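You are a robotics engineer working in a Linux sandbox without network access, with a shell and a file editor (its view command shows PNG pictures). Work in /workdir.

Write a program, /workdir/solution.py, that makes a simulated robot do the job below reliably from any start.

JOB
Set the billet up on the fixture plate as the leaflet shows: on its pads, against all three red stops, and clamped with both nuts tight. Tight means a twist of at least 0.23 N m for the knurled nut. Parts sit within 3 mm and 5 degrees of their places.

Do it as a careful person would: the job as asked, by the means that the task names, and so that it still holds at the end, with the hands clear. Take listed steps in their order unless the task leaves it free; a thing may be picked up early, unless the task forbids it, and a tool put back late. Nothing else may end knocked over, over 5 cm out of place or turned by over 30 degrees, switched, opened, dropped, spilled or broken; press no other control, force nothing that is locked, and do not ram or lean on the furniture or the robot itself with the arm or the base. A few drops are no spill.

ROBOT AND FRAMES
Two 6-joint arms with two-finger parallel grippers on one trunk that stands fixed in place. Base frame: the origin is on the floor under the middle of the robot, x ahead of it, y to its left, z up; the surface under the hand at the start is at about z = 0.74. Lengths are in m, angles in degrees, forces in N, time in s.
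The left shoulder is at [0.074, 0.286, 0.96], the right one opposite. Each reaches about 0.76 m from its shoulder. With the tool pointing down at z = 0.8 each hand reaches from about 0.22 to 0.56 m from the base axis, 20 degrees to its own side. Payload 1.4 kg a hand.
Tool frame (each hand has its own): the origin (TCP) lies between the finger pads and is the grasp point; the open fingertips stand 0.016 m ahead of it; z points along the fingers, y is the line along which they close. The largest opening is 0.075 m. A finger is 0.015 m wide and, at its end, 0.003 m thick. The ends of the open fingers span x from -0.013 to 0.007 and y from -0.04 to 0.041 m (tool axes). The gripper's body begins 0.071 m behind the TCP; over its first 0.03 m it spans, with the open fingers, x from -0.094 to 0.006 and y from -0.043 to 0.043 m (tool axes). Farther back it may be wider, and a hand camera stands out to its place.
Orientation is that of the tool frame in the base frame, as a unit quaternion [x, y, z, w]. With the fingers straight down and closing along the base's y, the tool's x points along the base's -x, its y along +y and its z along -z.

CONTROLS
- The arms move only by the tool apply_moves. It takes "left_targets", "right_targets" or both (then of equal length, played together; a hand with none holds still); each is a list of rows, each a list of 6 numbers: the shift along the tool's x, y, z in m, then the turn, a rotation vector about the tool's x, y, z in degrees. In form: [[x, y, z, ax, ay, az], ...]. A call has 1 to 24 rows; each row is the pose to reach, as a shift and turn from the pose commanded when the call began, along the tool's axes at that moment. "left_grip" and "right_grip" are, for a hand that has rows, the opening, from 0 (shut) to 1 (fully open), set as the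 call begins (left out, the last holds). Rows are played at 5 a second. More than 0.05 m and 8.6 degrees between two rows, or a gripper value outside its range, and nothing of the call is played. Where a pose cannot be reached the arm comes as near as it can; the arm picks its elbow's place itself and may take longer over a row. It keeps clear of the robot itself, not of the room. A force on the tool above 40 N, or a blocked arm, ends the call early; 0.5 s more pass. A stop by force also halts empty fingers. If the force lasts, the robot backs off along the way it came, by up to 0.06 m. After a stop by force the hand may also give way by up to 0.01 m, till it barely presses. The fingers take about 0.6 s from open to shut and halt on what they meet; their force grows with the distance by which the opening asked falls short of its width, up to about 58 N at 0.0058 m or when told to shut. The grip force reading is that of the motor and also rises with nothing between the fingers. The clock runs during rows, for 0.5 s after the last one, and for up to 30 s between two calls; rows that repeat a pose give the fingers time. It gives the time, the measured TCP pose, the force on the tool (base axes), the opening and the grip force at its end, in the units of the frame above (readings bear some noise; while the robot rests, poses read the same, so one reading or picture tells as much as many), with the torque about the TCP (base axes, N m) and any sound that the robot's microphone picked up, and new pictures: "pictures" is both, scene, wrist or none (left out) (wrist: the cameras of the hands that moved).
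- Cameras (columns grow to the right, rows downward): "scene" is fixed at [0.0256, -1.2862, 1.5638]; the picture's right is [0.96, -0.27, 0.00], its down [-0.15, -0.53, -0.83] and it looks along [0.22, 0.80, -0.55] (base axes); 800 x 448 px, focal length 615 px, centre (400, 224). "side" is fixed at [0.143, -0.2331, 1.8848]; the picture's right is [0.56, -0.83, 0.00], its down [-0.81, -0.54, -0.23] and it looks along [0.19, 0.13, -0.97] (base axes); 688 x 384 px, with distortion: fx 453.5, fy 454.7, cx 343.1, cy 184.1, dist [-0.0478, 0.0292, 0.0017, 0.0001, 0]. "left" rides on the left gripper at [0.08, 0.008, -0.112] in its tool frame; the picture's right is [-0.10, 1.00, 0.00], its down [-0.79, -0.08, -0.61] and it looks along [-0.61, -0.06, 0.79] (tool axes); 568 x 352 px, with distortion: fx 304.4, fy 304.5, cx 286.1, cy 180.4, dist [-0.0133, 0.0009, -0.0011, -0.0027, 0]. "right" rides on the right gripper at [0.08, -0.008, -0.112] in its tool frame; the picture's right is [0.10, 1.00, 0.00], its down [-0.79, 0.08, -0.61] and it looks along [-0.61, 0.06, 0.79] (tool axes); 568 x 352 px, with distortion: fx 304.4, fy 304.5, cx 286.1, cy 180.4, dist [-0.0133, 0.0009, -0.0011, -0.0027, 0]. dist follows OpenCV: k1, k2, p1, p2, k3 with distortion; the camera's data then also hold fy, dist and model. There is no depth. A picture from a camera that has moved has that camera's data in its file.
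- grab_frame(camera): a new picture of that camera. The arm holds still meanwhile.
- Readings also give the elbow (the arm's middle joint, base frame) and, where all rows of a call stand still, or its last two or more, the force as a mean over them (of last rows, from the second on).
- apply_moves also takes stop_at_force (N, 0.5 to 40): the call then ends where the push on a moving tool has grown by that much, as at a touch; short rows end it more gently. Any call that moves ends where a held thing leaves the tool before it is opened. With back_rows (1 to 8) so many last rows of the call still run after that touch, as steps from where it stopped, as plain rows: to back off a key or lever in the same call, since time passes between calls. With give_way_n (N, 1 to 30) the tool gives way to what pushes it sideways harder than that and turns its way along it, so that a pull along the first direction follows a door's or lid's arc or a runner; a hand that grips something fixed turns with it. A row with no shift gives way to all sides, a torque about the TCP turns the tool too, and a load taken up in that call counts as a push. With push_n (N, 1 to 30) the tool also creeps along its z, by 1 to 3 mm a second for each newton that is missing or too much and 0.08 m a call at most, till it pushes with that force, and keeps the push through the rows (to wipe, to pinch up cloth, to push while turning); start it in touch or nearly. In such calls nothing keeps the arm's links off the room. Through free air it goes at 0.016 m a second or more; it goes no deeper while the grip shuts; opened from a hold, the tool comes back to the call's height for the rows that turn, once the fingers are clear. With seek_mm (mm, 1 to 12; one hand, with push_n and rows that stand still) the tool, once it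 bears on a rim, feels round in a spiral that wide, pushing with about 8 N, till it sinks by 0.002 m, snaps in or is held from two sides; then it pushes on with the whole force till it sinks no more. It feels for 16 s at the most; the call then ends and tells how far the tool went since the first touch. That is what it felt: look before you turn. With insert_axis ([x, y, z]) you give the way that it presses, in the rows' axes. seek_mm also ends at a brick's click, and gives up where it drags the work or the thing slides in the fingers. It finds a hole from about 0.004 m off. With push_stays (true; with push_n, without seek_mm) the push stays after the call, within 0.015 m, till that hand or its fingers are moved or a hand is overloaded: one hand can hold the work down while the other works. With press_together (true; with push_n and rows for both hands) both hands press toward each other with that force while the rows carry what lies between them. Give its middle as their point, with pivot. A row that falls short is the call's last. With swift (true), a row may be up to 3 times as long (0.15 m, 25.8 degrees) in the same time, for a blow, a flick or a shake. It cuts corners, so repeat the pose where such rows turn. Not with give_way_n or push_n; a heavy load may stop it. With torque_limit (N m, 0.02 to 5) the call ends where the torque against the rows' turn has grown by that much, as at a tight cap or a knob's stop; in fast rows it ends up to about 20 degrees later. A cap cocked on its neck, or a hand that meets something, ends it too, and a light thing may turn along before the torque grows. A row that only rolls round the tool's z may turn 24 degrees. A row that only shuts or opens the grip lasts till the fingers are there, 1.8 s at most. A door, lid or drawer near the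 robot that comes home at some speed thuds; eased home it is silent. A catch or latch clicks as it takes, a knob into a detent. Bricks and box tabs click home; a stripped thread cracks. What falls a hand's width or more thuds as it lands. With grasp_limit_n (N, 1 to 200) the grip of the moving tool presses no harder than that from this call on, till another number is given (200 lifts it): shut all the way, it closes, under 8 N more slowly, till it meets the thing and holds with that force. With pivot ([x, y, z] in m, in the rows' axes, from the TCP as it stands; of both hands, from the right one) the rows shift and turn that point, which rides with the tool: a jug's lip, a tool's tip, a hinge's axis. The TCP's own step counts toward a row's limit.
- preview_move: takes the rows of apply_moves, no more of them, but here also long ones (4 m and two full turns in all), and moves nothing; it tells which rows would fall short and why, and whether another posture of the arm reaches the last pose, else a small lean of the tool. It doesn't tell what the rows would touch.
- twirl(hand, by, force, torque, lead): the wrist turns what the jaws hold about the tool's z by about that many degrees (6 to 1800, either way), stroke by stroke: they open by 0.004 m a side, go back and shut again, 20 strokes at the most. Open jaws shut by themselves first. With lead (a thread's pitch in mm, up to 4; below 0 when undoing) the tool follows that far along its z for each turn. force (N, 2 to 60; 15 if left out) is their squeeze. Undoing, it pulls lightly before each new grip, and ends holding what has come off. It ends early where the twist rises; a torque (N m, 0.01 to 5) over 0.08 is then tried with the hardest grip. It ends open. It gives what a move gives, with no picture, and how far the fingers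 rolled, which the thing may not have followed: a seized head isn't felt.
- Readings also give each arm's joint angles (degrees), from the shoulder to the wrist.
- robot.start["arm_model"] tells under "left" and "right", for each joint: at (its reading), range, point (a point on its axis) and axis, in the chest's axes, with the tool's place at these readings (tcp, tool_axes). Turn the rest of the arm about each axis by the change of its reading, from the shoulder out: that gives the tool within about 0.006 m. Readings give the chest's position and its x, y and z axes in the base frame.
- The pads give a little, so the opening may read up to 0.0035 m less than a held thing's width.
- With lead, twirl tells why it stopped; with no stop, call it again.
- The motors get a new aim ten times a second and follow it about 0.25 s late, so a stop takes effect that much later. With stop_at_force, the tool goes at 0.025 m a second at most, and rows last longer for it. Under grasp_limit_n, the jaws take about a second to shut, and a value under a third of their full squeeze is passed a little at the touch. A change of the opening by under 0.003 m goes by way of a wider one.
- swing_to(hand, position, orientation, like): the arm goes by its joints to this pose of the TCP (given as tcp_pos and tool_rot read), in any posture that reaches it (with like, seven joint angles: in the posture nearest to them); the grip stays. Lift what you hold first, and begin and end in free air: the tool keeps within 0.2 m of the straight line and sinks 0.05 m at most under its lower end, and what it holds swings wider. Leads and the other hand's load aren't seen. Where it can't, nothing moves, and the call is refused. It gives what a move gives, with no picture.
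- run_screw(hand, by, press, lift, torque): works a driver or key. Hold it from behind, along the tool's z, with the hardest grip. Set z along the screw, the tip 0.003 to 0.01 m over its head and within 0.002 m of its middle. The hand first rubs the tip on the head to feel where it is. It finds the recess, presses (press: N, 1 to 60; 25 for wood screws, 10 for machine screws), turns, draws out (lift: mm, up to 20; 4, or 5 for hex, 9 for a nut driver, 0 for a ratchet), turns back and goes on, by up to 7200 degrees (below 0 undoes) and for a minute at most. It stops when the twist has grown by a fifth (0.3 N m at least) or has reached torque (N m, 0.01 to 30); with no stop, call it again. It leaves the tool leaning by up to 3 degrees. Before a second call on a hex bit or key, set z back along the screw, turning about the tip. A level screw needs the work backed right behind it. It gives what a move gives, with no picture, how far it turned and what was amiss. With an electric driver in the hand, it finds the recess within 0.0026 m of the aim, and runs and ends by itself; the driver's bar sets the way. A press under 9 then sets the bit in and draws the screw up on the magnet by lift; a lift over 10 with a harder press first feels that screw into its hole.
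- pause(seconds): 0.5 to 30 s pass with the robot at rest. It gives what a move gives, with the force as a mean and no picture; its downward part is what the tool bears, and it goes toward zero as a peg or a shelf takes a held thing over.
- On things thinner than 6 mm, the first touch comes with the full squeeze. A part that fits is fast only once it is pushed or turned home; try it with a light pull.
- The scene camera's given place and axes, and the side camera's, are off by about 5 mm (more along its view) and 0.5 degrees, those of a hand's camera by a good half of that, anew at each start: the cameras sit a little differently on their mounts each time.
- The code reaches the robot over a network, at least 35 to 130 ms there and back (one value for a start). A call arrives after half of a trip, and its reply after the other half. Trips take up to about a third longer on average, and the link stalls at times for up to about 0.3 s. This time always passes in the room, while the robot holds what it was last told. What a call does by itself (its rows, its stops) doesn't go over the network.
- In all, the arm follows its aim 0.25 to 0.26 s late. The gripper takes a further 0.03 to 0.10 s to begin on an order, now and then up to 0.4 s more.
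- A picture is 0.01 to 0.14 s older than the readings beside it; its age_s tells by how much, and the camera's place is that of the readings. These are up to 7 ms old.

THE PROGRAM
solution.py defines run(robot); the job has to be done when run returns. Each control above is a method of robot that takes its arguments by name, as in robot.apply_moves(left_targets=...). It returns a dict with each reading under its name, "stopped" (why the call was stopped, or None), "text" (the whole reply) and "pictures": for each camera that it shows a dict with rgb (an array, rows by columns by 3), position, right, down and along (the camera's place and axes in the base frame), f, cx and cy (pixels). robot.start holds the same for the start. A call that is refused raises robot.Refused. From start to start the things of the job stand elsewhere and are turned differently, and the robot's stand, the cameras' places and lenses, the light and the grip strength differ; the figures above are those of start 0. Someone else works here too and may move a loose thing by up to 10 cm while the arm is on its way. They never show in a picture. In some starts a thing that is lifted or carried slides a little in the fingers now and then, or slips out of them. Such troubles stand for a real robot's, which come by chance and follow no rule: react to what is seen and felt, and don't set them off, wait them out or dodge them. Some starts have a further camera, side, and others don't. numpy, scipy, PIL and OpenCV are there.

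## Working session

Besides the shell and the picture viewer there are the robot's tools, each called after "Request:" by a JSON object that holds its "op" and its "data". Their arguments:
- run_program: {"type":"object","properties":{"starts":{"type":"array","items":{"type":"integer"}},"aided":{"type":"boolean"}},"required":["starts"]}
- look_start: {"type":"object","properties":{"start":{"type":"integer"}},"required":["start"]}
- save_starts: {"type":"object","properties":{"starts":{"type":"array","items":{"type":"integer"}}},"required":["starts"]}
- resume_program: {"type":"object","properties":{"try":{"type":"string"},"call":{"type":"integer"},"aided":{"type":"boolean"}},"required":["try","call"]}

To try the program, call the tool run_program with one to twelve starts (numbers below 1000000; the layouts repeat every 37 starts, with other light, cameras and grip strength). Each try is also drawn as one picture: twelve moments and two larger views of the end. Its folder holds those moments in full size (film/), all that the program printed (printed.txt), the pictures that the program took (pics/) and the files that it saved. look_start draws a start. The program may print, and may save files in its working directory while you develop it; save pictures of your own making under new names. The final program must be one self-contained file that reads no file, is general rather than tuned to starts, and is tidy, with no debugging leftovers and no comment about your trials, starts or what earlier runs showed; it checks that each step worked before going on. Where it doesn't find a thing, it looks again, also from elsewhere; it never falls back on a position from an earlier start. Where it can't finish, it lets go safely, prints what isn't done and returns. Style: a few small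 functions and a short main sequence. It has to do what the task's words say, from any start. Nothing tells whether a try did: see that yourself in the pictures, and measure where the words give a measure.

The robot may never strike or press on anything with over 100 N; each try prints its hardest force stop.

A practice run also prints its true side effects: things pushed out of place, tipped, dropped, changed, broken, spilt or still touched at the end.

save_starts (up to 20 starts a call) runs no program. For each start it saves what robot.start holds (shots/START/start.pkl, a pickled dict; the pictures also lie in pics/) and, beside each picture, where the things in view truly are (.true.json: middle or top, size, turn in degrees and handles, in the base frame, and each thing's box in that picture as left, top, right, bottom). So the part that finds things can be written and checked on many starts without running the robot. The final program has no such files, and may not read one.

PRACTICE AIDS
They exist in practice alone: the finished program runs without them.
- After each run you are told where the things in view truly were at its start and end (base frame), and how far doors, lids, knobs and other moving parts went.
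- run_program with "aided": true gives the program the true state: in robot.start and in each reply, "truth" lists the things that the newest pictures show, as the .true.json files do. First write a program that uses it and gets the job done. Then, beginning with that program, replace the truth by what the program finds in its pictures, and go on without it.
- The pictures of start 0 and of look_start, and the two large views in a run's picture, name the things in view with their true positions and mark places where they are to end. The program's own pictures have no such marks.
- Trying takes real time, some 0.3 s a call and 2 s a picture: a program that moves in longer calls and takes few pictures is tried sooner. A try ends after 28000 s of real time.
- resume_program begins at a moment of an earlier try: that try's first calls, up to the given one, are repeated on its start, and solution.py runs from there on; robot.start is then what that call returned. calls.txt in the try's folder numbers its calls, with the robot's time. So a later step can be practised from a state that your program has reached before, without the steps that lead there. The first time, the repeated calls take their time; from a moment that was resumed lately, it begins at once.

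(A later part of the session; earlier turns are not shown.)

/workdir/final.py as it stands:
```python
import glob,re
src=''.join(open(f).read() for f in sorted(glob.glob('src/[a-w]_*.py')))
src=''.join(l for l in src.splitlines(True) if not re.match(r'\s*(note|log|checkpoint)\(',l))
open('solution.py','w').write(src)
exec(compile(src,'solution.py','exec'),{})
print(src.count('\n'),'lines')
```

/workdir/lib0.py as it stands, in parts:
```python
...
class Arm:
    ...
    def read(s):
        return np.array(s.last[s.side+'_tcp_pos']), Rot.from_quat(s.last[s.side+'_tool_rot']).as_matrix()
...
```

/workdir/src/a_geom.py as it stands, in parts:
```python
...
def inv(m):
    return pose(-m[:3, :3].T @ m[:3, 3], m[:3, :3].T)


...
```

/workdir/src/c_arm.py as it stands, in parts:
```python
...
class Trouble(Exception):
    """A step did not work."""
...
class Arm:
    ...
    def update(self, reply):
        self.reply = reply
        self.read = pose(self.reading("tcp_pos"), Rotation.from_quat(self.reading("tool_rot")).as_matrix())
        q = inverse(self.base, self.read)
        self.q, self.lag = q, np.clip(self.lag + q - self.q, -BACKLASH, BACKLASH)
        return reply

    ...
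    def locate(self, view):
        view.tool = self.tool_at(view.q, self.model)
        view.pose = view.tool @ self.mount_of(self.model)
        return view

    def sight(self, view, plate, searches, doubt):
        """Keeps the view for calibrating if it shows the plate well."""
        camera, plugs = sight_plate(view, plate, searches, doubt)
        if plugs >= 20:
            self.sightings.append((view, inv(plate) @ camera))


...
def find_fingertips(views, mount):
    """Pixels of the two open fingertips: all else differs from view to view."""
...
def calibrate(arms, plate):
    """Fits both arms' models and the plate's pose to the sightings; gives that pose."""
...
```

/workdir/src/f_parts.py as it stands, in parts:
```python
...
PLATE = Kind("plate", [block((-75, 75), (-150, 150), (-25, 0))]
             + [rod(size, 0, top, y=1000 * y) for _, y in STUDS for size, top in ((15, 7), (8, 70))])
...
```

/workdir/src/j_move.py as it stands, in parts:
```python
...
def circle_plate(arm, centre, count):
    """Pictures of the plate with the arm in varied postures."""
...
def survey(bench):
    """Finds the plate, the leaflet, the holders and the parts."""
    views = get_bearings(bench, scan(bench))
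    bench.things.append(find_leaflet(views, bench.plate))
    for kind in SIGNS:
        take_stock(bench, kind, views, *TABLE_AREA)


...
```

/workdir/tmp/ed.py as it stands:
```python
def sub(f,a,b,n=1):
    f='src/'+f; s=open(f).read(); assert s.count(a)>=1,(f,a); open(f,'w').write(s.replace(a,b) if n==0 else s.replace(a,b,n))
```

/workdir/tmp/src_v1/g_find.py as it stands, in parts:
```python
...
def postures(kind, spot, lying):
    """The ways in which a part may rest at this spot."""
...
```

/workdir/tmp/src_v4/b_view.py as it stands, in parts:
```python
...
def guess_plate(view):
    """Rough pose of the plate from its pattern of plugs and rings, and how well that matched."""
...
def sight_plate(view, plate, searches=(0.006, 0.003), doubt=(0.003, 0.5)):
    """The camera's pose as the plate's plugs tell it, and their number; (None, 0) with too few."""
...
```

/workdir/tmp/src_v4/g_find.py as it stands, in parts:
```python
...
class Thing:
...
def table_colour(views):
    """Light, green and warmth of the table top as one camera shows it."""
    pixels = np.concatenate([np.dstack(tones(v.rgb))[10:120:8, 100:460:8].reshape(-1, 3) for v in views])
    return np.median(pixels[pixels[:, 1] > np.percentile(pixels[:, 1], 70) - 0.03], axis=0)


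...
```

```bash
cd /workdir && cat src/i_bench.py src/j_move.py
```

```text
# ---------------------------------------------------------------- the bench and what is on it

TABLE_AREA = np.array([0.51, -0.06]), (0.39, 0.66)
REACH = 0.8


class Bench:
    """The arms, and what is known of the things before them."""

    def __init__(self, robot):
        self.arms = [Arm(robot, side) for side in ("right", "left")]
        self.things = [Thing(TRUNK, pose())]
        self.misses = []  # kind and point of each part that was looked or felt for in vain

    def of(self, *kinds):
        return [thing for thing in self.things if thing.kind in kinds]

    def loose(self, kind):
        return [thing for thing in self.of(kind) if not thing.seated]

    def free_seats(self, kind):
        seats = [self.plate @ seat for seat in kind.seats]
        return [seat for seat in seats if not any(thing.seated and thing.covers(seat[:3, 3]) for thing in self.of(kind))]

    @property
    def plate(self):
        return self.of(PLATE)[0].place

    def seat_of(self, thing, height=0.003):
        """The free seat that a thing is in or at most this far over, or None."""
        for seat in self.free_seats(thing.kind):
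            seat = thing.kind.like(seat, thing.place)
            miss = np.abs(untwist(inv(seat) @ thing.place))
            shift, angle = (0.0016, 1.4) if thing.kind is BILLET else (0.0026, 3)
            if max(miss[:2]) < shift and miss[2] < height and max(miss[3:]) < angle:
                return seat
        return None

    def misled(self, kind, point):
        """How often a part of this kind was sought here in vain."""
        return sum(other is kind and np.linalg.norm(where[:2] - point[:2]) < 0.012 for other, where in self.misses)

    def bodies(self, without=None):
        return [(solid, thing.place) for thing in self.things if thing is not without for solid in thing.kind.shape]

    def blockers(self, point, kind):
        """The bodies that may hide a part of this kind at this point."""
        near = [thing for thing in self.things if thing.kind is not kind and thing.covers(point, 0.07)]
        return [(solid, thing.place) for thing in near for solid in thing.kind.shape]

    def supports(self, kind, point, tilts):
        """The heights on which a part at this point may rest, each with the tilts possible there; and whether that is its seat."""
        seats = [(seat, 0.012 if kind in (STRAP, BILLET) else 0.005, True) for seat in self.free_seats(kind) if kind in STEPS]
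        seats += [(self.plate @ seat, 0.005, False) for other in PEGS if kind in PEGS for seat in other.seats]
        for seat, reach, own in seats:
            if 0 in tilts and np.linalg.norm(seat[:2, 3] - point[:2]) < reach:
                return [(seat[2, 3], [0])], own
        under = [thing for thing in self.of(PLATE, RACK, STAND, BILLET) if thing.covers(point, -0.002) and kind in STEPS and thing.kind is not kind]
        top = max([PLATE_TOP if thing.kind is PLATE else thing.place[2, 3] + thing.kind.height for thing in under], default=TABLE)
        for holder in self.of(RACK if kind in PEGS else STAND if kind is WASHER else None):
            if 0 in tilts and holder.covers(point, 0.014):
                return [((holder.place @ holder.kind.seats[0])[2, 3], [0]), (top, tilts)], False
        return [(top, tilts)], False


def hints(bench, kind, views, centre, half, count, on_plate):
    """Spots where a part of this kind may be: strength, pose, possible tilts, and the level that it was sought on.

    Colour gives most. Grey parts are also sought by their edges where they have the leaflet or the plate behind them.
    """
    for (tilts, colour, size, height), level in itertools.product(SIGNS[kind], TABLE + np.arange(6 if on_plate else 2) * 0.02):
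        yield from ((*hint, tilts, level) for hint in patches(views, colour, size, np.r_[centre[:2], level + height], half, count))
    if kind is PILLAR:
        yield from ((*hint, (0, 180), TABLE) for hint in silhouettes(views, kind, raised(pose(), TABLE), centre, half, count))
    if on_plate and kind in (PILLAR, WASHER):
        low, high = np.maximum(centre[:2] - half, bench.plate[:2, 3] - (0.08, 0.15)), np.minimum(centre[:2] + half, bench.plate[:2, 3] + (0.08, 0.15))
        ways = [(PLATE_TOP, yaw, 90) for yaw in range(0, 360, 15)] if kind is PILLAR else [(PLATE_TOP + rise, 0, 0) for rise in (0, 0.044)]
        for level, yaw, tilt in ways:
            resting = kind.laid(pose(UP * level, turn("z", yaw)), tilt)
            yield from ((*hint, (tilt,), level) for hint in silhouettes(views, kind, resting, (low + high) / 2, (high - low) / 2, 1 if tilt else count))
    if on_plate:
        yield from ((0.8, seat, (0,), seat[2, 3]) for seat in bench.free_seats(kind))


def candidates(bench, kind, views, centre, half, count, on_plate=False):
    """What looks like this kind in the views around `centre` and is no other known thing; the best first."""
    found = []
    others = [thing for thing in bench.things if (thing.kind is not kind or thing.seated)
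              and not (thing.kind in (RACK, STAND) and kind.round) and not (on_plate and thing.kind in (PLATE, BILLET))]
    for strength, hint, tilts, level in hints(bench, kind, views, centre, half, count, on_plate):
        point = hint[:3, 3]
        supports, own = bench.supports(kind, point, tilts)
        taken = not (own and on_plate) and any(thing.covers(point, 0.003) for thing in others)
        if taken or kind in STEPS and min(np.linalg.norm((point - arm.base)[:2]) for arm in bench.arms) > REACH:
            continue
        for z, tilts in supports:
            spot, blockers = pose([*point[:2], z], hint[:3, :3]), bench.blockers(point, kind) * kind.round
            if abs(z - level) < 0.012 and (seeing := best_views(views, kind, kind.laid(spot, tilts[0]), blockers)):
                place, score = best_posture(kind, spot, tilts, seeing, blockers)
                found.append(Thing(kind, place, strength * score * 0.6 ** bench.misled(kind, point)))
    return sorted(found, key=lambda thing: -thing.score)


def take_stock(bench, kind, views, centre, half, on_plate=False):
    """Brings what is known of one kind up to date with these views."""
    wanted = len(bench.free_seats(kind)) if kind in STEPS else 1
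    known = bench.loose(kind)
    for thing in known:
        blockers = bench.blockers(thing.centre, kind)
        if seeing := best_views(views, kind, thing.place, blockers):
            thing.score = min(thing.score, 0.7 * measure(kind, thing.place, seeing, 0.008, blockers=blockers)[1].max())
    found = candidates(bench, kind, views, centre, half, wanted + (8 if kind.round else 2), on_plate) if wanted else []
    bench.things = [thing for thing in bench.things if thing not in known]
    for thing in sorted(known + found, key=lambda t: -t.score):
        if len(bench.loose(kind)) < wanted and thing.score > 0.25 and not any(other.covers(thing.centre, 0.006) for other in bench.loose(kind)):
            bench.things.append(thing)


# ---------------------------------------------------------------- moving about and looking

SIGHT = np.array([-0.34, 0, 0.94])  # in the tool frame: the camera's best line of sight past the fingers
RANDOM = np.random.default_rng(1)  # so that a second look is not just the first one again
RINGS = ((0.24, -7, (-50, -15, 20, 55)), (0.31, 4, (40, 0, -40)), (0.38, 15, (-50, -15, 20, 55)), (0.45, 27, (35, 0, -35)))


def travel(bench, arm, end, heights, cargo=np.zeros((0, 3))):
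    """Takes the tool up, across and down to a pose, as low as is safe. `cargo`: points of what it holds."""
    for other in bench.arms:
        if other is not arm and not other.parked and end is not arm.home:
            travel(bench, other, other.home, heights)
    points, start, best = np.concatenate([hand_points(arm.reading("opening")), BODY_SKIN, cargo]), arm.target, (-1, None)
    for height, pulled_in in itertools.product((0.8, 0.83, 0.86, 0.89, 0.93, 0.97), (False, True)):
        stops = [arm.within_reach(raised(tool, max(z - tool[2, 3], 0))) for tool, z in ((start, max(height, min(end[2, 3], 0.93))), (end, height))]
        if pulled_in:
            stops.insert(1, arm.polar(-np.sign(arm.base[1]) * heading(start[:3, 3] + end[:3, 3] - 2 * arm.base), 0.36, height, 0))
        path = stops[:1] + [tool for a, b in zip(stops, stops[1:]) for tool in arm.arc(a, b)]
        margin = min(heights.margin(apply(tool, points), 0.018) for tool in path)
        best = max(best, (margin, path), key=lambda b: b[0])
        if margin == Heights.MARGINS[-1]:
            break
    path, arm.parked, arm.bias = best[1], False, np.zeros(6)
    if not ((path[0][2, 3] < start[2, 3] + 0.002 or arm.line(path[0], 0.02)) and arm.regain_aim() and arm.glide(path[1:])
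            and (path[-1][2, 3] < end[2, 3] + 0.002 or arm.line(end, 0.02))):
        raise Trouble(f"the {arm.side} arm was stopped on its way: {arm.reply['stopped'] or 'out of reach'}")
    arm.parked = end is arm.home


def viewpoint(arms, point, heights, used, nearest):
    """The best arm and pose for seeing the point near and unhidden, from another side than the eyes in `used`."""
    sights, choices = [(point - eye) / np.linalg.norm(point - eye) for eye in used], []
    for yaw, pitch in itertools.product(range(0, 360, 15), range(-30, 50, 10)):
        axes = pointing(yaw, pitch)
        apart = min([np.linalg.norm(axes @ SIGHT - sight) for sight in sights], default=1)
        for arm, distance in itertools.product(arms, nearest + np.array([0, 0.04, 0.09, 0.15, 0.23])):
            cost = distance / 0.06 + 4 * (1 + axes[2] @ SIGHT) + 5 * max(0.7 - apart, 0) + abs(wrap(yaw - heading(point - arm.base))) / 90
            choices.append((cost + RANDOM.uniform(0, 0.5), arm, pose(point - axes @ (distance * SIGHT + arm.mount[:3, 3]), axes)))
    for _, arm, tool in sorted(choices, key=lambda c: c[0]):
        if arm.room(tool) > 3 and all(heights.clearance(tool, opening, 0.03) > 0.012 for opening in (FULL_OPENING, 0.04, 0)):
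            if heights.margin(np.linspace(point, (tool @ arm.mount)[:3, 3], 40)[6:], -0.004):
                return arm, tool
    raise Trouble("there is no place to look from")


def look_at(bench, arms, point, nearest, count=1, used=()):
    """Takes close pictures of a point from different sides."""
    heights, views = Heights(bench.bodies()), []
    for _ in range(count):
        arm, tool = viewpoint(arms, point, heights, [*used, *(view.eye for view in views)], nearest)
        travel(bench, arm, tool, heights)
        views.append(arm.look())
    return views


def scan(bench):
    """Pictures of all the table, from high over it."""
    views = []
    for arm in bench.arms:
        arm.swing(raised(arm.target, max(0.97 - arm.target[2, 3], 0)))
        arm.regain_aim()
        arm.swing(arm.home)
    for arm in bench.arms:
        for radius, pitch, angles in RINGS:
            for inward in angles:
                arm.swing(arm.polar(inward, radius, 0.97, pitch))
                views.append(arm.look())
        arm.swing(arm.home)
        arm.parked = True
    return views


def circle_plate(arm, centre, count):
    """Pictures of the plate with the arm in varied postures."""
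    random, views = np.random.default_rng(2), []
    for _ in range(5000):
        yaw = heading(centre - arm.base) + (-1) ** len(views) * random.uniform(20, 100)
        axes = pointing(yaw, random.uniform(-35, 45), random.uniform(-15, 15))
        tool = pose(centre + axes @ (SIGHT * random.uniform(0.19, 0.3) / min(axes[2] @ SIGHT, -0.1) - arm.mount[:3, 3]), axes)
        hand = apply(tool, np.vstack([BODY_SKIN, np.zeros(3)]))
        if arm.room(tool) > 3 and axes[2] @ SIGHT < -0.6 and hand[:, 2].min() > 0.885 and hand[:, 0].min() > 0.15 and hand[:, 0].max() < centre[0] + 0.17:
            arm.swing(tool)
            views.append(arm.look())
            if len(views) == count:
                break
    arm.swing(arm.home)
    return views


def get_bearings(bench, views):
    """Finds the plate and calibrates the arms on it; gives all the views with their true poses."""
    guesses = {view: guess_plate(view) for view in views}
    plate = max(guesses.values(), key=lambda guess: guess[0])[1]
    for arm in bench.arms:
        own = [view for view in views if view.arm is arm]
        arm.table, arm.tips = table_colour(own), find_fingertips(own, arm.mount)
        extra = circle_plate(arm, plate[:3, 3], 7)
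        guesses.update({view: guess_plate(view) for view in extra})
        for view in sorted(own + extra, key=lambda v: -guesses[v][0])[:8]:
            arm.sight(view, guesses[view][1], (0.008, 0.006, 0.003), (0.03, 6))
        if len(arm.sightings) < 3:
            raise Trouble("the fixture plate was not found")
    plate = calibrate(bench.arms, plate)
    for arm in bench.arms:
        arm.sightings = []
    for view in guesses:
        view.arm.sight(view.arm.locate(view), plate, (0.008, 0.004), (0.005, 1))
    bench.things.append(Thing(PLATE, calibrate(bench.arms, plate)))
    return [view.arm.locate(view) for view in guesses]


def survey(bench):
    """Finds the plate, the leaflet, the holders and the parts."""
    views = get_bearings(bench, scan(bench))
    bench.things.append(find_leaflet(views, bench.plate))
    for kind in SIGNS:
        take_stock(bench, kind, views, *TABLE_AREA)


def search(bench, kind, point=None):
    """Looks for missing parts: around the point, then wider, then over all the table."""
    def complete(least):
        return sum(thing.score > least for thing in bench.loose(kind)) >= len(bench.free_seats(kind))

    views = []
    for offsets in ([(0, 0)] * 3, [(-0.08, 0), (0, 0.11), (0.08, 0), (0, -0.11)]) if point is not None else ():
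        for offset in offsets:
            views += look_at(bench, bench.arms, np.r_[point[:2] + offset, PLATE_TOP + 0.03], 0.26, used=[view.eye for view in views[-2:]])
        for other in (RACK, STAND, kind):
            take_stock(bench, other, views, point, (0.18, 0.2), other is kind)
        note("search", len(views), [(round(t.score, 2), np.round(t.centre, 3), round(t.place[2, 2], 1)) for t in bench.loose(kind)])
        if complete(0.8):
            return
    views += scan(bench)
    for other in (RACK, STAND, kind):
        take_stock(bench, other, views, *TABLE_AREA, other is kind)
    note("search all", [(round(t.score, 2), np.round(t.centre, 3), round(t.place[2, 2], 1)) for t in bench.loose(kind)])
```

```bash
cd /workdir && cat src/k_do.py src/w_run.py; cat tmp/r1.py; cat tmp/r3.py
```

```text
# ---------------------------------------------------------------- picking and placing

MISHAPS = 8  # with one kind of part, before giving up
SQUEEZE = 100  # N: more than the fingers can give
NUDGES = [(0, 0), (0, 0), (1, 0), (-1, 0), (0, 0), (2, 0), (-2, 0), (0, 0.8), (0, -0.8), (0, 0), (3.2, 0), (-3.2, 0), (4.5, 0), (-4.5, 0)]


def study(bench, arms, thing, count, used=()):
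    """Close views of a thing; a long one is seen from farther and from two sides."""
    return look_at(bench, arms, thing.centre, *((0.17, count) if thing.kind.round else (0.27, 2)), used)


def refine(bench, thing, views, slack=0.002):
    """Corrects a thing's place from views, of which the last has to show it there; gives the least score. `slack`: how unsure its height is."""
    blockers = bench.blockers(thing.centre, thing.kind)
    views = [view for view in views if unhidden(thing.kind.shape, thing.place, view, blockers)] or views
    place, scores = measure(thing.kind, thing.place, views, 0.004 + slack / 2, (0.02, 0.02, slack), blockers)
    note("refine", np.round(scores, 2), np.round(1000 * (place - thing.place)[:3, 3], 1), arm=views[-1].arm, kind=thing.kind, place=place)
    if min(scores[-1], scores.mean()) < 0.45:
        bench.misses.append((thing.kind, thing.centre))
        raise Trouble(f"the {thing.kind.name} is no longer where it was")
    thing.place = place
    return scores.min()


def approach(bench, move):
    """Brings the open hand over the part, and finds that again. Gives the views, or None if it lies otherwise than planned."""
    arm, thing, kind = move.arm, move.thing, move.thing.kind
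    hover = arm.within_reach(raised(thing.place @ move.pick, 0.05))
    views = study(bench, [arm], thing, 1, [(hover @ arm.mount)[:3, 3]])
    arm.grip(move.openings[0])
    travel(bench, arm, hover, Heights(bench.bodies()))
    views.append(arm.look())
    found = candidates(bench, kind, views, thing.centre, (0.04 if kind.round else 0.09,) * 2, 2, bench.of(PLATE)[0].covers(thing.centre))
    found = [other for other in found if other.score > 0.45 and np.linalg.norm(other.centre - thing.centre) < 0.03]
    note("approach", [(round(f.score, 2), np.round(1000 * (f.centre - thing.centre), 1)) for f in found[:2]])
    if found:
        thing.place, thing.score = kind.like(found[0].place, thing.place), found[0].score
    refine(bench, thing, views)
    change = untwist(inv(move.origin) @ thing.place)
    if np.linalg.norm(change[3:]) < 20 and Grasp(arm, thing.place @ move.pick, move.openings[0] - GAP, 0.02, Heights(bench.bodies(thing))).cost is not None:
        return views
    return None


def pick(bench, move, views):
    """Grips the part and lifts it a little; gives its pose in the tool frame."""
    arm, thing, kind = move.arm, move.thing, move.thing.kind
    tool = lambda: thing.place @ move.pick
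    arm.settle(arm.within_reach(raised(tool(), kind.height - kind.low + 0.01)), 0.003, 3)
    arm.settle(tool(), 0.003, 2)
    refine(bench, thing, views + [arm.look()])
    if np.linalg.norm((arm.tool - tool())[:3, 3]) > 0.0012:
        arm.settle(tool(), 0.0012, 5)
    shift = apply(inv(arm.tool) @ tool(), GRIP) - GRIP
    arm.grip(0, grasp_limit_n=SQUEEZE)
    note("gripped", arm.reading("opening"), np.round(1000 * shift, 1), arm=arm)
    if not arm.holds(move.width) or not arm.line(arm.within_reach(raised(arm.target, kind.entry + 0.014)), 0.006):
        bench.misses.append((kind, thing.centre))
        raise Trouble(f"the {kind.name} was not picked up")
    return pose(shift * [1, 0, 1]) @ inv(move.put)


def on_plate(bench, view):
    """The shift that takes a place on the plate to where this view has it."""
    camera, plugs = sight_plate(view, bench.plate)
    note("plugs", plugs)
    return np.eye(4) if camera is None else view.pose @ inv(camera)


def check_hold(arm, kind):
    if not arm.holds(kind.width):
        raise Trouble(f"the {kind.name} slipped out of the fingers")


def line_up(bench, move, held):
    """Looks at the held part, which may have slid down, and at the plate. Gives its pose in the tool frame, and its place as this arm has it."""
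    arm, kind = move.arm, move.thing.kind
    view = arm.look()
    check_hold(arm, kind)
    place = pose((on_plate(bench, view) @ move.place)[:3, 3], move.place[:3, :3])
    sight = view.eye - (view.tool @ held)[:3, 3]
    slides = np.arange(0, 0.02, 0.004) if np.hypot(*sight[:2]) > 0.3 * sight[2] else [0]  # from straight above a slide does not show
    fits = [measure(kind, raised(view.tool @ held, -slide), [view], 0.004, (0.003, 0.003, 0.003 + slide), held=True) for slide in slides]
    seen, scores = max(fits, key=lambda f: f[1][0] * (1.3 if f is fits[0] else 1))
    note("line up", np.round(1000 * (place - move.place)[:3, 3], 1), np.round([f[1][0] for f in fits], 2), np.round(1000 * (inv(view.tool) @ seen - held)[:3, 3], 1), arm=arm, kind=kind, place=seen, seat=place, before=view.tool @ held)
    return inv(view.tool) @ seen if scores[0] > 0.5 else held, place


def insert(bench, move, held):
    """Lowers the part into its hole or over its stud, trying again a little to the side where it does not go."""
    arm, kind = move.arm, move.thing.kind
    for ahead, aside in NUDGES:
        if ahead == aside == 0:
            held, place = line_up(bench, move, held)
        tool = place @ inv(held)
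        tool[:3, 3] += 0.0015 * (ahead * np.cross(tool[:3, 1], UP) + aside * tool[:3, 1])
        arm.settle(raised(tool, kind.entry + 0.004))
        arm.line(raised(tool, kind.drop - 0.004), 0.003)
        check_hold(arm, kind)
        miss = (arm.tool - tool)[:3, 3]
        note("insert", ahead, aside, "[0 0]", np.round(1000 * (arm.tool @ held - place)[:3, 3], 1), np.round(arm.reading("contact_force")), arm=arm)
        if start_thread(bench, move, tool, place) if kind is NUT else miss[2] < 0.007 and np.hypot(*miss[:2]) < 0.01:
            return
        arm.line(raised(tool, kind.entry + 0.01), 0.006)
    raise Trouble(f"the {kind.name} did not go to its place")


def set_billet(bench, move, held):
    """Sets the billet on its pads a little short of the stops, then slides it against them."""
    arm, toward = move.arm, bench.plate[:3, :3] @ [1, 1, 0]
    held, place = line_up(bench, move, held)
    at = lambda press, height: pose(press * toward + height * UP) @ place @ inv(held)
    arm.settle(at(-0.007, BILLET.entry + 0.006), 0.002, 3)
    arm.settle(at(-0.006, 0.0015), 0.002, 3)
    note("billet low", np.round(1000 * (arm.tool @ held - place)[:3, 3], 1), np.round(arm.reading("contact_force")), arm=arm)
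    for press, height in ((0.019, -0.002), (0.019, -0.008), (0.004, -0.008), (-0.001, -0.008)):
        arm.line(at(press, height), 0.003)
        note("billet", np.round(1000 * (arm.tool @ held - place)[:3, 3], 1), np.round(arm.reading("contact_force")), arm=arm)
    check_hold(arm, BILLET)


def set_down(arm, tool):
    """Lowers what the hand holds onto a level place."""
    with contextlib.suppress(Trouble):
        arm.settle(raised(tool, 0.008), 0.002, 3)
        arm.line(raised(tool, -0.003), 0.003)


def let_go(arm, opening):
    arm.grip(max(opening, arm.reading("opening")))
    arm.line(arm.within_reach(raised(arm.tool, 0.05)), 0.008)


def bring(bench, move, place, held):
    """Carries the held part to just over a place."""
    kind = move.thing.kind
    travel(bench, move.arm, move.arm.within_reach(raised(place @ inv(held), kind.entry + 0.018)), Heights(bench.bodies(move.thing)), apply(held, kind.skin))


def carry(bench, move):
    """Takes one part to its seat or to a rest on the way there. After a mishap, what the hand still holds goes back."""
    arm, thing, kind = move.arm, move.thing, move.thing.kind
    views = approach(bench, move)
    if views is None:
        return
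    try:
        held = pick(bench, move, views)
        if not bench.of(PLATE)[0].covers(move.place[:3, 3]):
            bring(bench, move, move.place, held)
            set_down(arm, raised(move.place, kind.drop) @ inv(held))
        else:
            if kind is NUT:
                move.place = turning(arm, move.place @ inv(held), move.place, Heights(bench.bodies(thing)), 90)[-1] @ held
            bring(bench, move, move.place, held)
            (set_billet if kind is BILLET else insert)(bench, move, held)
        thing.place = move.place
    except Trouble:
        if arm.holds(move.width):
            bring(bench, move, thing.place, inv(move.pick))
            set_down(arm, thing.place @ move.pick)
        else:
            thing.place = arm.tool @ inv(move.pick)
        raise
    finally:
        let_go(arm, move.openings[1])


def push(bench, thing):
    """Pushes a thing that cannot be gripped where it lies to a better place."""
    refine(bench, thing, study(bench, bench.arms, thing, 2))
    arm, tool, shift = plan_push(bench, thing)
    arm.grip(0)
    try:
        travel(bench, arm, arm.within_reach(raised(tool, 0.04)), Heights(bench.bodies()))
        arm.settle(tool, 0.002, 3)
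        arm.line(pose(shift) @ tool, 0.004, stop_at_force=15)
        note("pushed", np.round(1000 * (arm.tool - tool)[:3, 3]), np.round(arm.reading("contact_force")), [(t['centre'], t['yaw']) for t in arm.reply.get('truth') or [] if NAMES[thing.kind.name] == t['name']], arm=arm)
    finally:
        arm.line(arm.within_reach(raised(arm.tool, 0.05)), 0.008)
        arm.grip(FULL_OPENING / 2)


def confirm(bench, thing):
    """Looks from two sides whether a part is in its seat."""
    views = study(bench, [arm for arm in bench.arms if not arm.parked] or bench.arms, thing, 2)
    for view in views:
        view.pose = inv(on_plate(bench, view)) @ view.pose
    if refine(bench, thing, views, 0.008 if thing.kind is NUT else 0.003) < 0.45:
        raise Trouble(f"the {thing.kind.name} is not seen in its place")
    seat = bench.seat_of(thing)
    note("confirm", seat is not None, *[np.round(untwist(inv(thing.kind.like(s, thing.place)) @ thing.place) * [1e3, 1e3, 1e3, 1, 1, 1], 1) for s in bench.free_seats(thing.kind) if np.linalg.norm((s - thing.place)[:3, 3]) < 0.02])
    if seat is not None:
        thing.place, thing.seated = seat, True


def set_all(bench, kind):
    """Brings a part of this kind to each of its seats, looking and trying again after a mishap."""
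    mishaps, lost = 0, None
    for _ in range(5 * len(kind.seats) + 3 * MISHAPS):
        if not bench.free_seats(kind) or mishaps > MISHAPS:
            break
        checkpoint(bench)
        thing = None
        try:
            if lost is not None or not bench.loose(kind):
                point, lost = lost, None
                search(bench, kind, point)
            thing = next((t for t in bench.loose(kind) if bench.seat_of(t, 0.012 if kind is NUT else 0.003) is not None), None)
            if thing is None:
                move = plan(bench, kind, mishaps)
                thing = move.thing if move else max(bench.loose(kind), key=lambda t: t.score, default=None)
                if move is None:
                    if thing and thing.score > 0.45 and bench.misled(kind, thing.centre):
                        push(bench, thing)
                    elif thing:
                        bench.misses.append((kind, thing.centre))
                    raise Trouble(f"the {kind.name} could not be gripped")
                carry(bench, move)
                continue
            if kind is NUT:
                tighten(bench, thing)
            confirm(bench, thing)
        except Trouble as trouble:
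            note("TROUBLE", trouble)
            mishaps += 1
            if thing := thing or min(bench.loose(kind), key=lambda t: t.score, default=None):
                bench.things.remove(thing)
                lost = thing.centre
    if bench.free_seats(kind):
        raise Trouble(f"a {kind.name} is not in its place")


# ---------------------------------------------------------------- the nuts

TIGHT = 0.5  # N m: twice what the job asks, as the joints' friction shows in the reading


def turning(arm, tool, stud, heights, degrees):
    """The poses through which the hand is free to turn about a stud, by so many degrees at the most."""
    poses = (moved(tool, stud[:3, 3], np.r_[np.zeros(5), angle]) for angle in np.linspace(0, degrees, abs(degrees) // 5 + 1)[1:])
    return [tool, *itertools.takewhile(lambda p: Grasp(arm, p, NUT.width, 0.03, heights).cost is not None, poses)]


def start_thread(bench, move, tool, place):
    """Turns the nut onto the end of the stud, and tries with a light pull whether it has taken."""
    arm = move.arm
    poses = turning(arm, raised(tool, 0.001), place, Heights(bench.bodies(move.thing)), -170)
    arm.glide(poses)
    check_hold(arm, NUT)
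    low = arm.tool[2, 3]
    arm.line(raised(poses[-1], 0.022), 0.006)
    taken = arm.tool[2, 3] - low < 0.006
    note("thread", 5 * len(poses), round(1000 * (arm.tool[2, 3] - low), 1), np.round(arm.reading("contact_force")), arm=arm)
    arm.glide([raised(poses[-1], 0.005)] if taken else [raised(tool, 0.02) for tool in poses[::-1]])
    return taken


def tighten(bench, nut):
    """Turns a nut down, stroke by stroke, until the twist has twice stopped the hand."""
    heights, stud = Heights(bench.bodies(nut)), pose([*nut.place[:2, 3], PLATE_TOP + NUT.seats[0][2, 3] + 0.002])
    choices = [(grasp, turning(grasp.arm, turning(grasp.arm, grasp.tool, stud, heights, 85)[-1], stud, heights, -170))
               for grasp in grasps(bench.arms, NUT, stud, heights, 0.03).values()]
    choices = [(grasp, poses) for grasp, poses in choices if len(poses) > 5]
    if not choices:
        raise Trouble("a nut is out of reach")
    grasp, poses = max(choices, key=lambda c: len(c[1]) / (3 + c[0].cost))
    arm, stops = grasp.arm, 0
    travel(bench, arm, arm.within_reach(raised(grasp.tool, 0.04)), heights)
    shift = pose(apply(on_plate(bench, arm.look()), stud[:3, 3]) - stud[:3, 3])
    poses = [shift @ tool for tool in poses]
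    arm.line(shift @ grasp.tool, 0.006, opening=NUT.width + GAP)
    note("tighten", arm.side, round(np.degrees(np.arccos(-grasp.tool[2, 2] * 0.999999))), 5 * len(poses))
    for _ in range(5000 // (5 * len(poses))):
        arm.glide(poses[min(range(len(poses)), key=lambda k: np.abs(poses[k] - arm.tool).sum())::-1])
        arm.settle(poses[0], 0.0015, 3)
        arm.grip(0, grasp_limit_n=SQUEEZE)
        if not arm.holds(NUT.width):
            break
        stops = 0 if arm.glide(poses, torque_limit=TIGHT) else stops + 1
        note("stroke", stops, round(np.linalg.norm(untwist(inv(poses[0]) @ arm.tool)[3:])), np.round(1000 * (arm.tool - poses[-1])[:3, 3], 1), arm.reading("ft_torque"), arm.reading("opening"))
        arm.grip(NUT.width + GAP)
        if stops == 2:
            break
    let_go(arm, NUT.width + GAP)
    if stops < 2:
        raise Trouble("a nut did not come tight")


# ---------------------------------------------------------------- the job

def withdraw(bench):
    """Takes both hands clear of the work."""
    for arm in bench.arms:
        with contextlib.suppress(Trouble):
            travel(bench, arm, arm.home, Heights(bench.bodies()))


def run(robot):
    bench = Bench(robot)
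    try:
        survey(bench)
        for kind in STEPS:
            set_all(bench, kind)
        for nut in bench.of(NUT):
            tighten(bench, nut)
        print("The billet is set up and clamped.")
    except Trouble as trouble:
        missing = [kind.name for kind in STEPS if sum(thing.seated for thing in bench.of(kind)) < len(kind.seats)]
        print(f"Not done: {trouble}. Still to be set: {', '.join(missing) or 'nothing'}.")
    withdraw(bench)
_run,_survey=run,survey
def survey(bench):
    if not bench.of(PLATE):
        _survey(bench)
        note('stock',[len(a.sightings) for a in bench.arms],*[t.kind.name[:3]+'%.2f'%t.score for t in bench.things[2:]])
def run(robot):
    global Bench
    robot=Spy(robot); t0=time.time()
    bench=restore(robot,BLOB) if 'BLOB' in globals() else Bench(robot)
    _B=Bench; Bench=lambda r:bench
    try:
        _run(robot)
        if all(not bench.free_seats(k) for k in STEPS): print('done')
    except Exception as e:
        note('END',traceback.format_exc()); print(traceback.format_exc()[-300:])
    Bench=_B; checkpoint(bench); print(DEV['calls'],round(time.time()-t0),round(time.process_time())); dump()
_bring,_search=bring,search
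ODDS={'pad':.4,'stop':.5,'billet':.6,'heel pillar':.6,'strap':1,'washer':1,'nut':1}
def bring(bench,move,place,held):
    arm,kind=move.arm,move.thing.kind
    R=DEV.setdefault('rng',np.random.default_rng(int(abs(arm.robot.start['left_tcp_pos'][1]*1e4+bench.plate[0,3]*1e6))))
    last=len(bench.free_seats(kind))==1
    if kind.name in DEV.setdefault('dropped',set()) or place is not move.place or not last and R.random()<.5: return _bring(bench,move,place,held)
    DEV['dropped'].add(kind.name)
    if R.random()>ODDS[kind.name]: return _bring(bench,move,place,held)
    lean=np.r_[0,0,0,R.uniform(-8,8,3)]
    if R.random()<.5:
        where='pick'; T=raised(arm.target,R.uniform(.01,.08))
    else:
        where='plate'; end=raised(place@inv(held),kind.entry+.018+R.uniform(0,.03)); d=(arm.target-end)[:3,3]*[1,1,0]
        T=pose(d/np.linalg.norm(d)*R.uniform(0,.09))@end; T=arm.within_reach(raised(T,max(.87-T[2,3],0)))
        travel(bench,arm,T,Heights(bench.bodies(move.thing)),apply(held,kind.skin))
    arm.line(arm.within_reach(moved(T,T[:3,3],lean)),.02)
    arm.play([arm.goal],arm.reading('opening')+.006); arm.grip(0)
    note('DROP',kind.name,where,np.round(arm.tool[:3,3]-bench.plate[:3,3]*[1,1,0],3))
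    raise Trouble('induced drop')
def search(bench,kind,point=None):
    n=len(LOG); _search(bench,kind,point); T={}
    for l in LOG[n:]:
        for t in l.get('truth') or []:
            if t['name']==NAMES[kind.name]: T[tuple(t['centre'])]=t['tilt']
    note('search truth',T)
_run,_survey=run,survey
def survey(bench):
    if not bench.of(PLATE):
        _survey(bench)
        note('stock',[len(a.sightings) for a in bench.arms],*[t.kind.name[:3]+'%.2f'%t.score for t in bench.things[2:]])
def run(robot):
    global Bench
    robot=Spy(robot); t0=time.time()
    bench=restore(robot,BLOB) if 'BLOB' in globals() else Bench(robot)
    _B=Bench; Bench=lambda r:bench
    try:
        _run(robot)
        if all(not bench.free_seats(k) for k in STEPS): print('done')
    except Exception as e:
        note('END',traceback.format_exc()); print(traceback.format_exc()[-300:])
    Bench=_B; checkpoint(bench); print(DEV['calls'],round(time.time()-t0),round(time.process_time())); dump()
```

```bash
cd /workdir && cp -r src tmp/src_v5 && cat tmp/ed.py && cat src/x_dev.py && cat prep.py lg.py st.sh
```

```text
def sub(f,a,b,n=1):
    f='src/'+f; s=open(f).read(); assert s.count(a)>=1,(f,a); open(f,'w').write(s.replace(a,b) if n==0 else s.replace(a,b,n))


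import pickle, time, base64, traceback
np.set_printoptions(precision=4, suppress=True, linewidth=200, legacy='1.25')
LOG=[]; DEV={'calls':0,'robot':None}
NAMES={'pad':'rest pad','stop':'stop pin','heel pillar':'heel pillar','billet':'flat billet','strap':'strap clamp','washer':'clamp washer','nut':'knurled nut'}
KINDS={k.name:k for k in (*STEPS,RACK,STAND,PLATE,LEAFLET,TRUNK)}
def note(*a,arm=None,**kw):
    if 'kind' in kw: kw['kind']=kw['kind'].name
    line=f"{DEV['calls']} "+' '.join(map(str,a))
    LOG.append(dict(kw,line=line,call=DEV['calls'],tool=None if arm is None else arm.tool,now=DEV.get('last',{}).get('truth') if arm else None))
    open('notes.txt','a').write(line+'\n')
def log(**kw): LOG.append(dict(kw,call=DEV['calls']))
class Spy:
    def __init__(s,robot): s.r=robot; s.start=robot.start; s.Refused=robot.Refused
    def __getattr__(s,n):
        def f(**kw):
            DEV['calls']+=1; r=getattr(s.r,n)(**kw); DEV['last']=r
            LOG.append(dict(call=DEV['calls'],fn=n,raw={k:v for k,v in r.items() if k.startswith(('left_','right_'))},rows=[len(kw.get(h+'_targets',())) for h in('left','right')]))
            odd=[l for l in r.get('text','').split('\n') if l.strip() and not l.startswith(('t:','left_','right_','chest','picture','stops so far')) and 'pics/' not in l and 'joints allow' not in l]
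            if odd: note('CALL',' | '.join(odd)[:260])
            return r
        return f
_look=Arm.look
def look(self):
    v=_look(self); ok,j=cv2.imencode('.jpg',v.rgb,[cv2.IMWRITE_JPEG_QUALITY,97,cv2.IMWRITE_JPEG_SAMPLING_FACTOR,cv2.IMWRITE_JPEG_SAMPLING_FACTOR_444])
    LOG.append(dict(view=dict(png=j,lens=v.lens,pose=v.pose,tool=v.tool,q=v.q,opening=v.opening,side=self.side),call=DEV['calls'],truth=self.reply.get('truth')))
    return v
Arm.look=look
def checkpoint(bench,name=None):
    S=dict(arms=[{k:v for k,v in A.__dict__.items() if k not in('robot','sightings','reply')} for A in bench.arms],things=[{**t.__dict__,'kind':t.kind.name} for t in bench.things],call=DEV['calls'])
    pickle.dump(S,open(f"state{DEV['calls']}.pkl",'wb')); note('--- checkpoint')
def restore(robot,blob):
    S=pickle.loads(base64.b64decode(blob)) if isinstance(blob,bytes) else blob; B=Bench.__new__(Bench); B.arms=[]; B.things=[]; DEV['calls']=S['call']; B.misses=[]
    for d in S['arms']:
        A=Arm.__new__(Arm); A.__dict__.update(d); A.robot=robot; A.sightings=[]; B.arms.append(A)
        if robot is not None: A.update(robot.start)
    for d in S['things']:
        t=Thing.__new__(Thing); t.__dict__.update(d); t.kind=KINDS[d['kind']]; B.things.append(t)
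    return B
def dump(): pickle.dump(LOG,open('log.pkl','wb'))
import sys,time,pickle,glob
for f in ('a_geom','b_view','c_arm','d_shapes','e_fit','f_parts','g_find','h_plan','i_bench'): exec(open(f'src/{f}.py').read())
from dev import load,sheet,overlay
exec(open('src/x_exp.py').read())
np.set_printoptions(precision=2,suppress=True,linewidth=220)
STARTS=(100,101,111,120,125,128,134,146)
def survey(st,cal=True):
    L=load(glob.glob(f'runs/01[45]_start{st}/log.pkl')[0])
    class Rb: start=L[-1]
    B=Bench(Rb); arms=B.arms; V=[]; truth={}
    for l in L[:-1]:
        A=arms[l['side']=='left']; v=View(l['pictures'][A.side]); v.arm,v.q,v.opening,v.tag=A,l['q'],.075,l['tag']; V.append(A.locate(v))
        for t in l['truth']: truth[t['name'],tuple(t['centre'])]=t
    for A in arms: A.table=table_colour([v for v in V if v.arm is A and v.tag=='survey'])
    if cal:
        M,P=load(f'tmp/sv{st}.pkl')
        for A,m in zip(arms,M): A.adopt(m)
        for v in V: v.arm.locate(v)
        B.things.append(Thing(PLATE,P))
    return B,V,list(truth.values())
import sys,time,pickle,glob
for f in sorted(glob.glob('src/[a-w]_*.py'))+['src/x_dev.py']: exec(open(f).read())
from dev import load,sheet,overlay
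def note(*a,**k): print(*a)
np.set_printoptions(precision=2,suppress=True,linewidth=220)
def views(run,B=None):
    L=load(f'runs/{run}/log.pkl'); V={}
    for l in L:
        if 'view' in l:
            d=l['view']; rgb=cv2.imdecode(d['png'],1); K=d['lens']; p=d['pose']
            v=View(dict(rgb=rgb,f=K[0,0],fy=K[1,1],cx=K[0,2],cy=K[1,2],right=p[:3,0],down=p[:3,1],along=p[:3,2],position=p[:3,3]))
            v.tool,v.q,v.opening,v.side,v.truth=d['tool'],d['q'],d['opening'],d['side'],l['truth']; V[l['call']]=v
            if B: v.arm=B.arms[v.side=='left']; v.arm.locate(v)
    return V,[l for l in L if 'line' in l]
def state(run,call):
    ns=sorted(int(f.split('state')[-1][:-4]) for f in glob.glob(f'runs/{run}/state*.pkl'))
    return restore(None,load(f'runs/{run}/state{max([n for n in ns if n<=call],default=ns[0])}.pkl'))
def pics(run,a,b,cols=3,scale=1,name='tmp/a.png'):
    V,N=views(run); ims=[]
    for c,v in V.items():
        if a<=c<=b:
            im=(255*(v.rgb/255)**.8).astype(np.uint8)
            for n in N:
                if n['call']==c and 'place' in n:
                    for u,w in v.project(outline(KINDS[n['kind']].shape,n['place'],v,[])[0][::2]): cv2.circle(im,(round(u),round(w)),0,(0,255,255),-1)
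            cv2.putText(im,str(c),(4,16),0,.6,(255,255,0),2); ims.append(im)
    sheet(ims,cols,name,scale)
# usage: st.sh RUNPREFIX : odd events per start
for d in runs/$1_*; do echo "== $d $(tail -1 $d/printed.txt | cut -c1-80)"; grep -E "TROUBLE|CALL|search|END|confirm False|insert .* \[.* .* (1[0-9]|2[0-9]|[7-9])\.[0-9]?\] \[|plan .*\]\]$" $d/notes.txt | grep -vE "torque grew|hardest at [0-9]+ N$" | cut -c1-${2:-150} | head -${3:-25}; done
```

```bash
cd /workdir && cat > tmp/x.py <<'EOF'
exec(open('tmp/ed.py').read())
sub('c_arm.py','''    def sight(self, view, plate, searches, doubt):
        """Keeps the view for calibrating if it shows the plate well."""
        camera, plugs = sight_plate(view, plate, searches, doubt)
        if plugs >= 20:
            self.sightings.append((view, inv(plate) @ camera))
''','''    def sight(self, views, plates, searches, doubt):
        """Keeps for calibrating the views that show the plate well near its given poses; tells whether they are enough."""
        sightings = []
        for view, plate in zip(views, plates):
            camera, plugs = sight_plate(view, plate, searches, doubt)
            if plugs >= 20:
                sightings.append((view, inv(plate) @ camera))
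        if len(sightings) >= 3:
            self.sightings = sightings
        return len(sightings) >= 3
''')
sub('i_bench.py','x','x')
sub('j_move.py','''def circle_plate(arm, centre, count):
    """Pictures of the plate with the arm in varied postures."""
    random, views = np.random.default_rng(2), []
''','''def circle_plate(arm, centre, seed):
    """Pictures of the plate with the arm in varied postures."""
    random, views = np.random.default_rng(seed), []
''')
sub('j_move.py','if len(views) == count:','if len(views) == 7:')
s=open('src/j_move.py').read()
a=s.index('    guesses = {view: guess_plate(view) for view in views}'); b=s.index('def survey(')
s=s[:a]+'''    guesses = {view: guess_plate(view) for view in views}
    own = lambda arm: sorted((view for view in guesses if view.arm is arm), key=lambda view: -guesses[view][0])
    likeliest = lambda: max(guesses.values(), key=lambda guess: guess[0])[1]
    for arm in bench.arms:
        arm.table, arm.tips = table_colour(own(arm)), find_fingertips(own(arm), arm.mount)
        for seed in (2, 3, 4):
            guesses.update({view: guess_plate(view) for view in circle_plate(arm, likeliest()[:3, 3], seed)})
            if arm.sight(own(arm)[:8], [guesses[view][1] for view in own(arm)], (0.008, 0.006, 0.003), (0.03, 6)):
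                break
        else:
            raise Trouble("the fixture plate was not found")
    plate = calibrate(bench.arms, likeliest())
    for arm in bench.arms:
        arm.sight(map(arm.locate, own(arm)), itertools.repeat(plate), (0.008, 0.004), (0.005, 1))
    bench.things.append(Thing(PLATE, calibrate(bench.arms, plate)))
    return [view.arm.locate(view) for view in guesses]


'''+s[b:]
open('src/j_move.py','w').write(s)
EOF
python - < tmp/x.py && python final.py && sed -n 78,125p src/j_move.py; grep -n "sightings" src/*.py
```

```text
1543 lines
    for _ in range(5000):
        yaw = heading(centre - arm.base) + (-1) ** len(views) * random.uniform(20, 100)
        axes = pointing(yaw, random.uniform(-35, 45), random.uniform(-15, 15))
        tool = pose(centre + axes @ (SIGHT * random.uniform(0.19, 0.3) / min(axes[2] @ SIGHT, -0.1) - arm.mount[:3, 3]), axes)
        hand = apply(tool, np.vstack([BODY_SKIN, np.zeros(3)]))
        if arm.room(tool) > 3 and axes[2] @ SIGHT < -0.6 and hand[:, 2].min() > 0.885 and hand[:, 0].min() > 0.15 and hand[:, 0].max() < centre[0] + 0.17:
            arm.swing(tool)
            views.append(arm.look())
            if len(views) == 7:
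                break
    arm.swing(arm.home)
    return views


def get_bearings(bench, views):
    """Finds the plate and calibrates the arms on it; gives all the views with their true poses."""
    guesses = {view: guess_plate(view) for view in views}
    own = lambda arm: sorted((view for view in guesses if view.arm is arm), key=lambda view: -guesses[view][0])
    likeliest = lambda: max(guesses.values(), key=lambda guess: guess[0])[1]
    for arm in bench.arms:
        arm.table, arm.tips = table_colour(own(arm)), find_fingertips(own(arm), arm.mount)
        for seed in (2, 3, 4):
            guesses.update({view: guess_plate(view) for view in circle_plate(arm, likeliest()[:3, 3], seed)})
            if arm.sight(own(arm)[:8], [guesses[view][1] for view in own(arm)], (0.008, 0.006, 0.003), (0.03, 6)):
                break
        else:
            raise Trouble("the fixture plate was not found")
    plate = calibrate(bench.arms, likeliest())
    for arm in bench.arms:
        arm.sight(map(arm.locate, own(arm)), itertools.repeat(plate), (0.008, 0.004), (0.005, 1))
    bench.things.append(Thing(PLATE, calibrate(bench.arms, plate)))
    return [view.arm.locate(view) for view in guesses]


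def survey(bench):
    """Finds the plate, the leaflet, the holders and the parts."""
    views = get_bearings(bench, scan(bench))
    bench.things.append(find_leaflet(views, bench.plate))
    for kind in SIGNS:
        take_stock(bench, kind, views, *TABLE_AREA)


def search(bench, kind, point=None):
    """Looks for missing parts: around the point, then wider, then over all the table."""
    def complete(least):
        return sum(thing.score > least for thing in bench.loose(kind)) >= len(bench.free_seats(kind))

    views = []
src/c_arm.py:30:        self.sightings, self.tips = [], None
src/c_arm.py:176:        sightings = []
src/c_arm.py:180:                sightings.append((view, inv(plate) @ camera))
src/c_arm.py:181:        if len(sightings) >= 3:
src/c_arm.py:182:            self.sightings = sightings
src/c_arm.py:183:        return len(sightings) >= 3
src/c_arm.py:203:    """Fits both arms' models and the plate's pose to the sightings; gives that pose."""
src/c_arm.py:212:                      for view, seen in arm.sightings]
src/c_arm.py:213:            parts += [(arm.sightings[0][0].project(FINGERTIPS, mount) - arm.tips).ravel() / 0.7, (model - MODEL_GUESS) / MODEL_DOUBT]
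src/x_dev.py:31:    S=dict(arms=[{k:v for k,v in A.__dict__.items() if k not in('robot','sightings','reply')} for A in bench.arms],things=[{**t.__dict__,'kind':t.kind.name} for t in bench.things],call=DEV['calls'])
src/x_dev.py:36:        A=Arm.__new__(Arm); A.__dict__.update(d); A.robot=robot; A.sightings=[]; B.arms.append(A)
src/x_exp.py:20:        while len(A.sightings)<n:
src/x_exp.py:32:            if s>25 and cam is not None: A.sightings.append((v,inv(P)@cam))
src/x_exp.py:38:    pickle.dump(dict(arms=[{k:v for k,v in A.__dict__.items() if k not in('robot','sightings','reply')} for A in arms],**kw),open(name,'wb'))
src/x_exp.py:43:        A=Arm.__new__(Arm); A.__dict__.update(d); A.robot=robot; A.sightings=[]; A.note(robot.start); arms.append(A)
```

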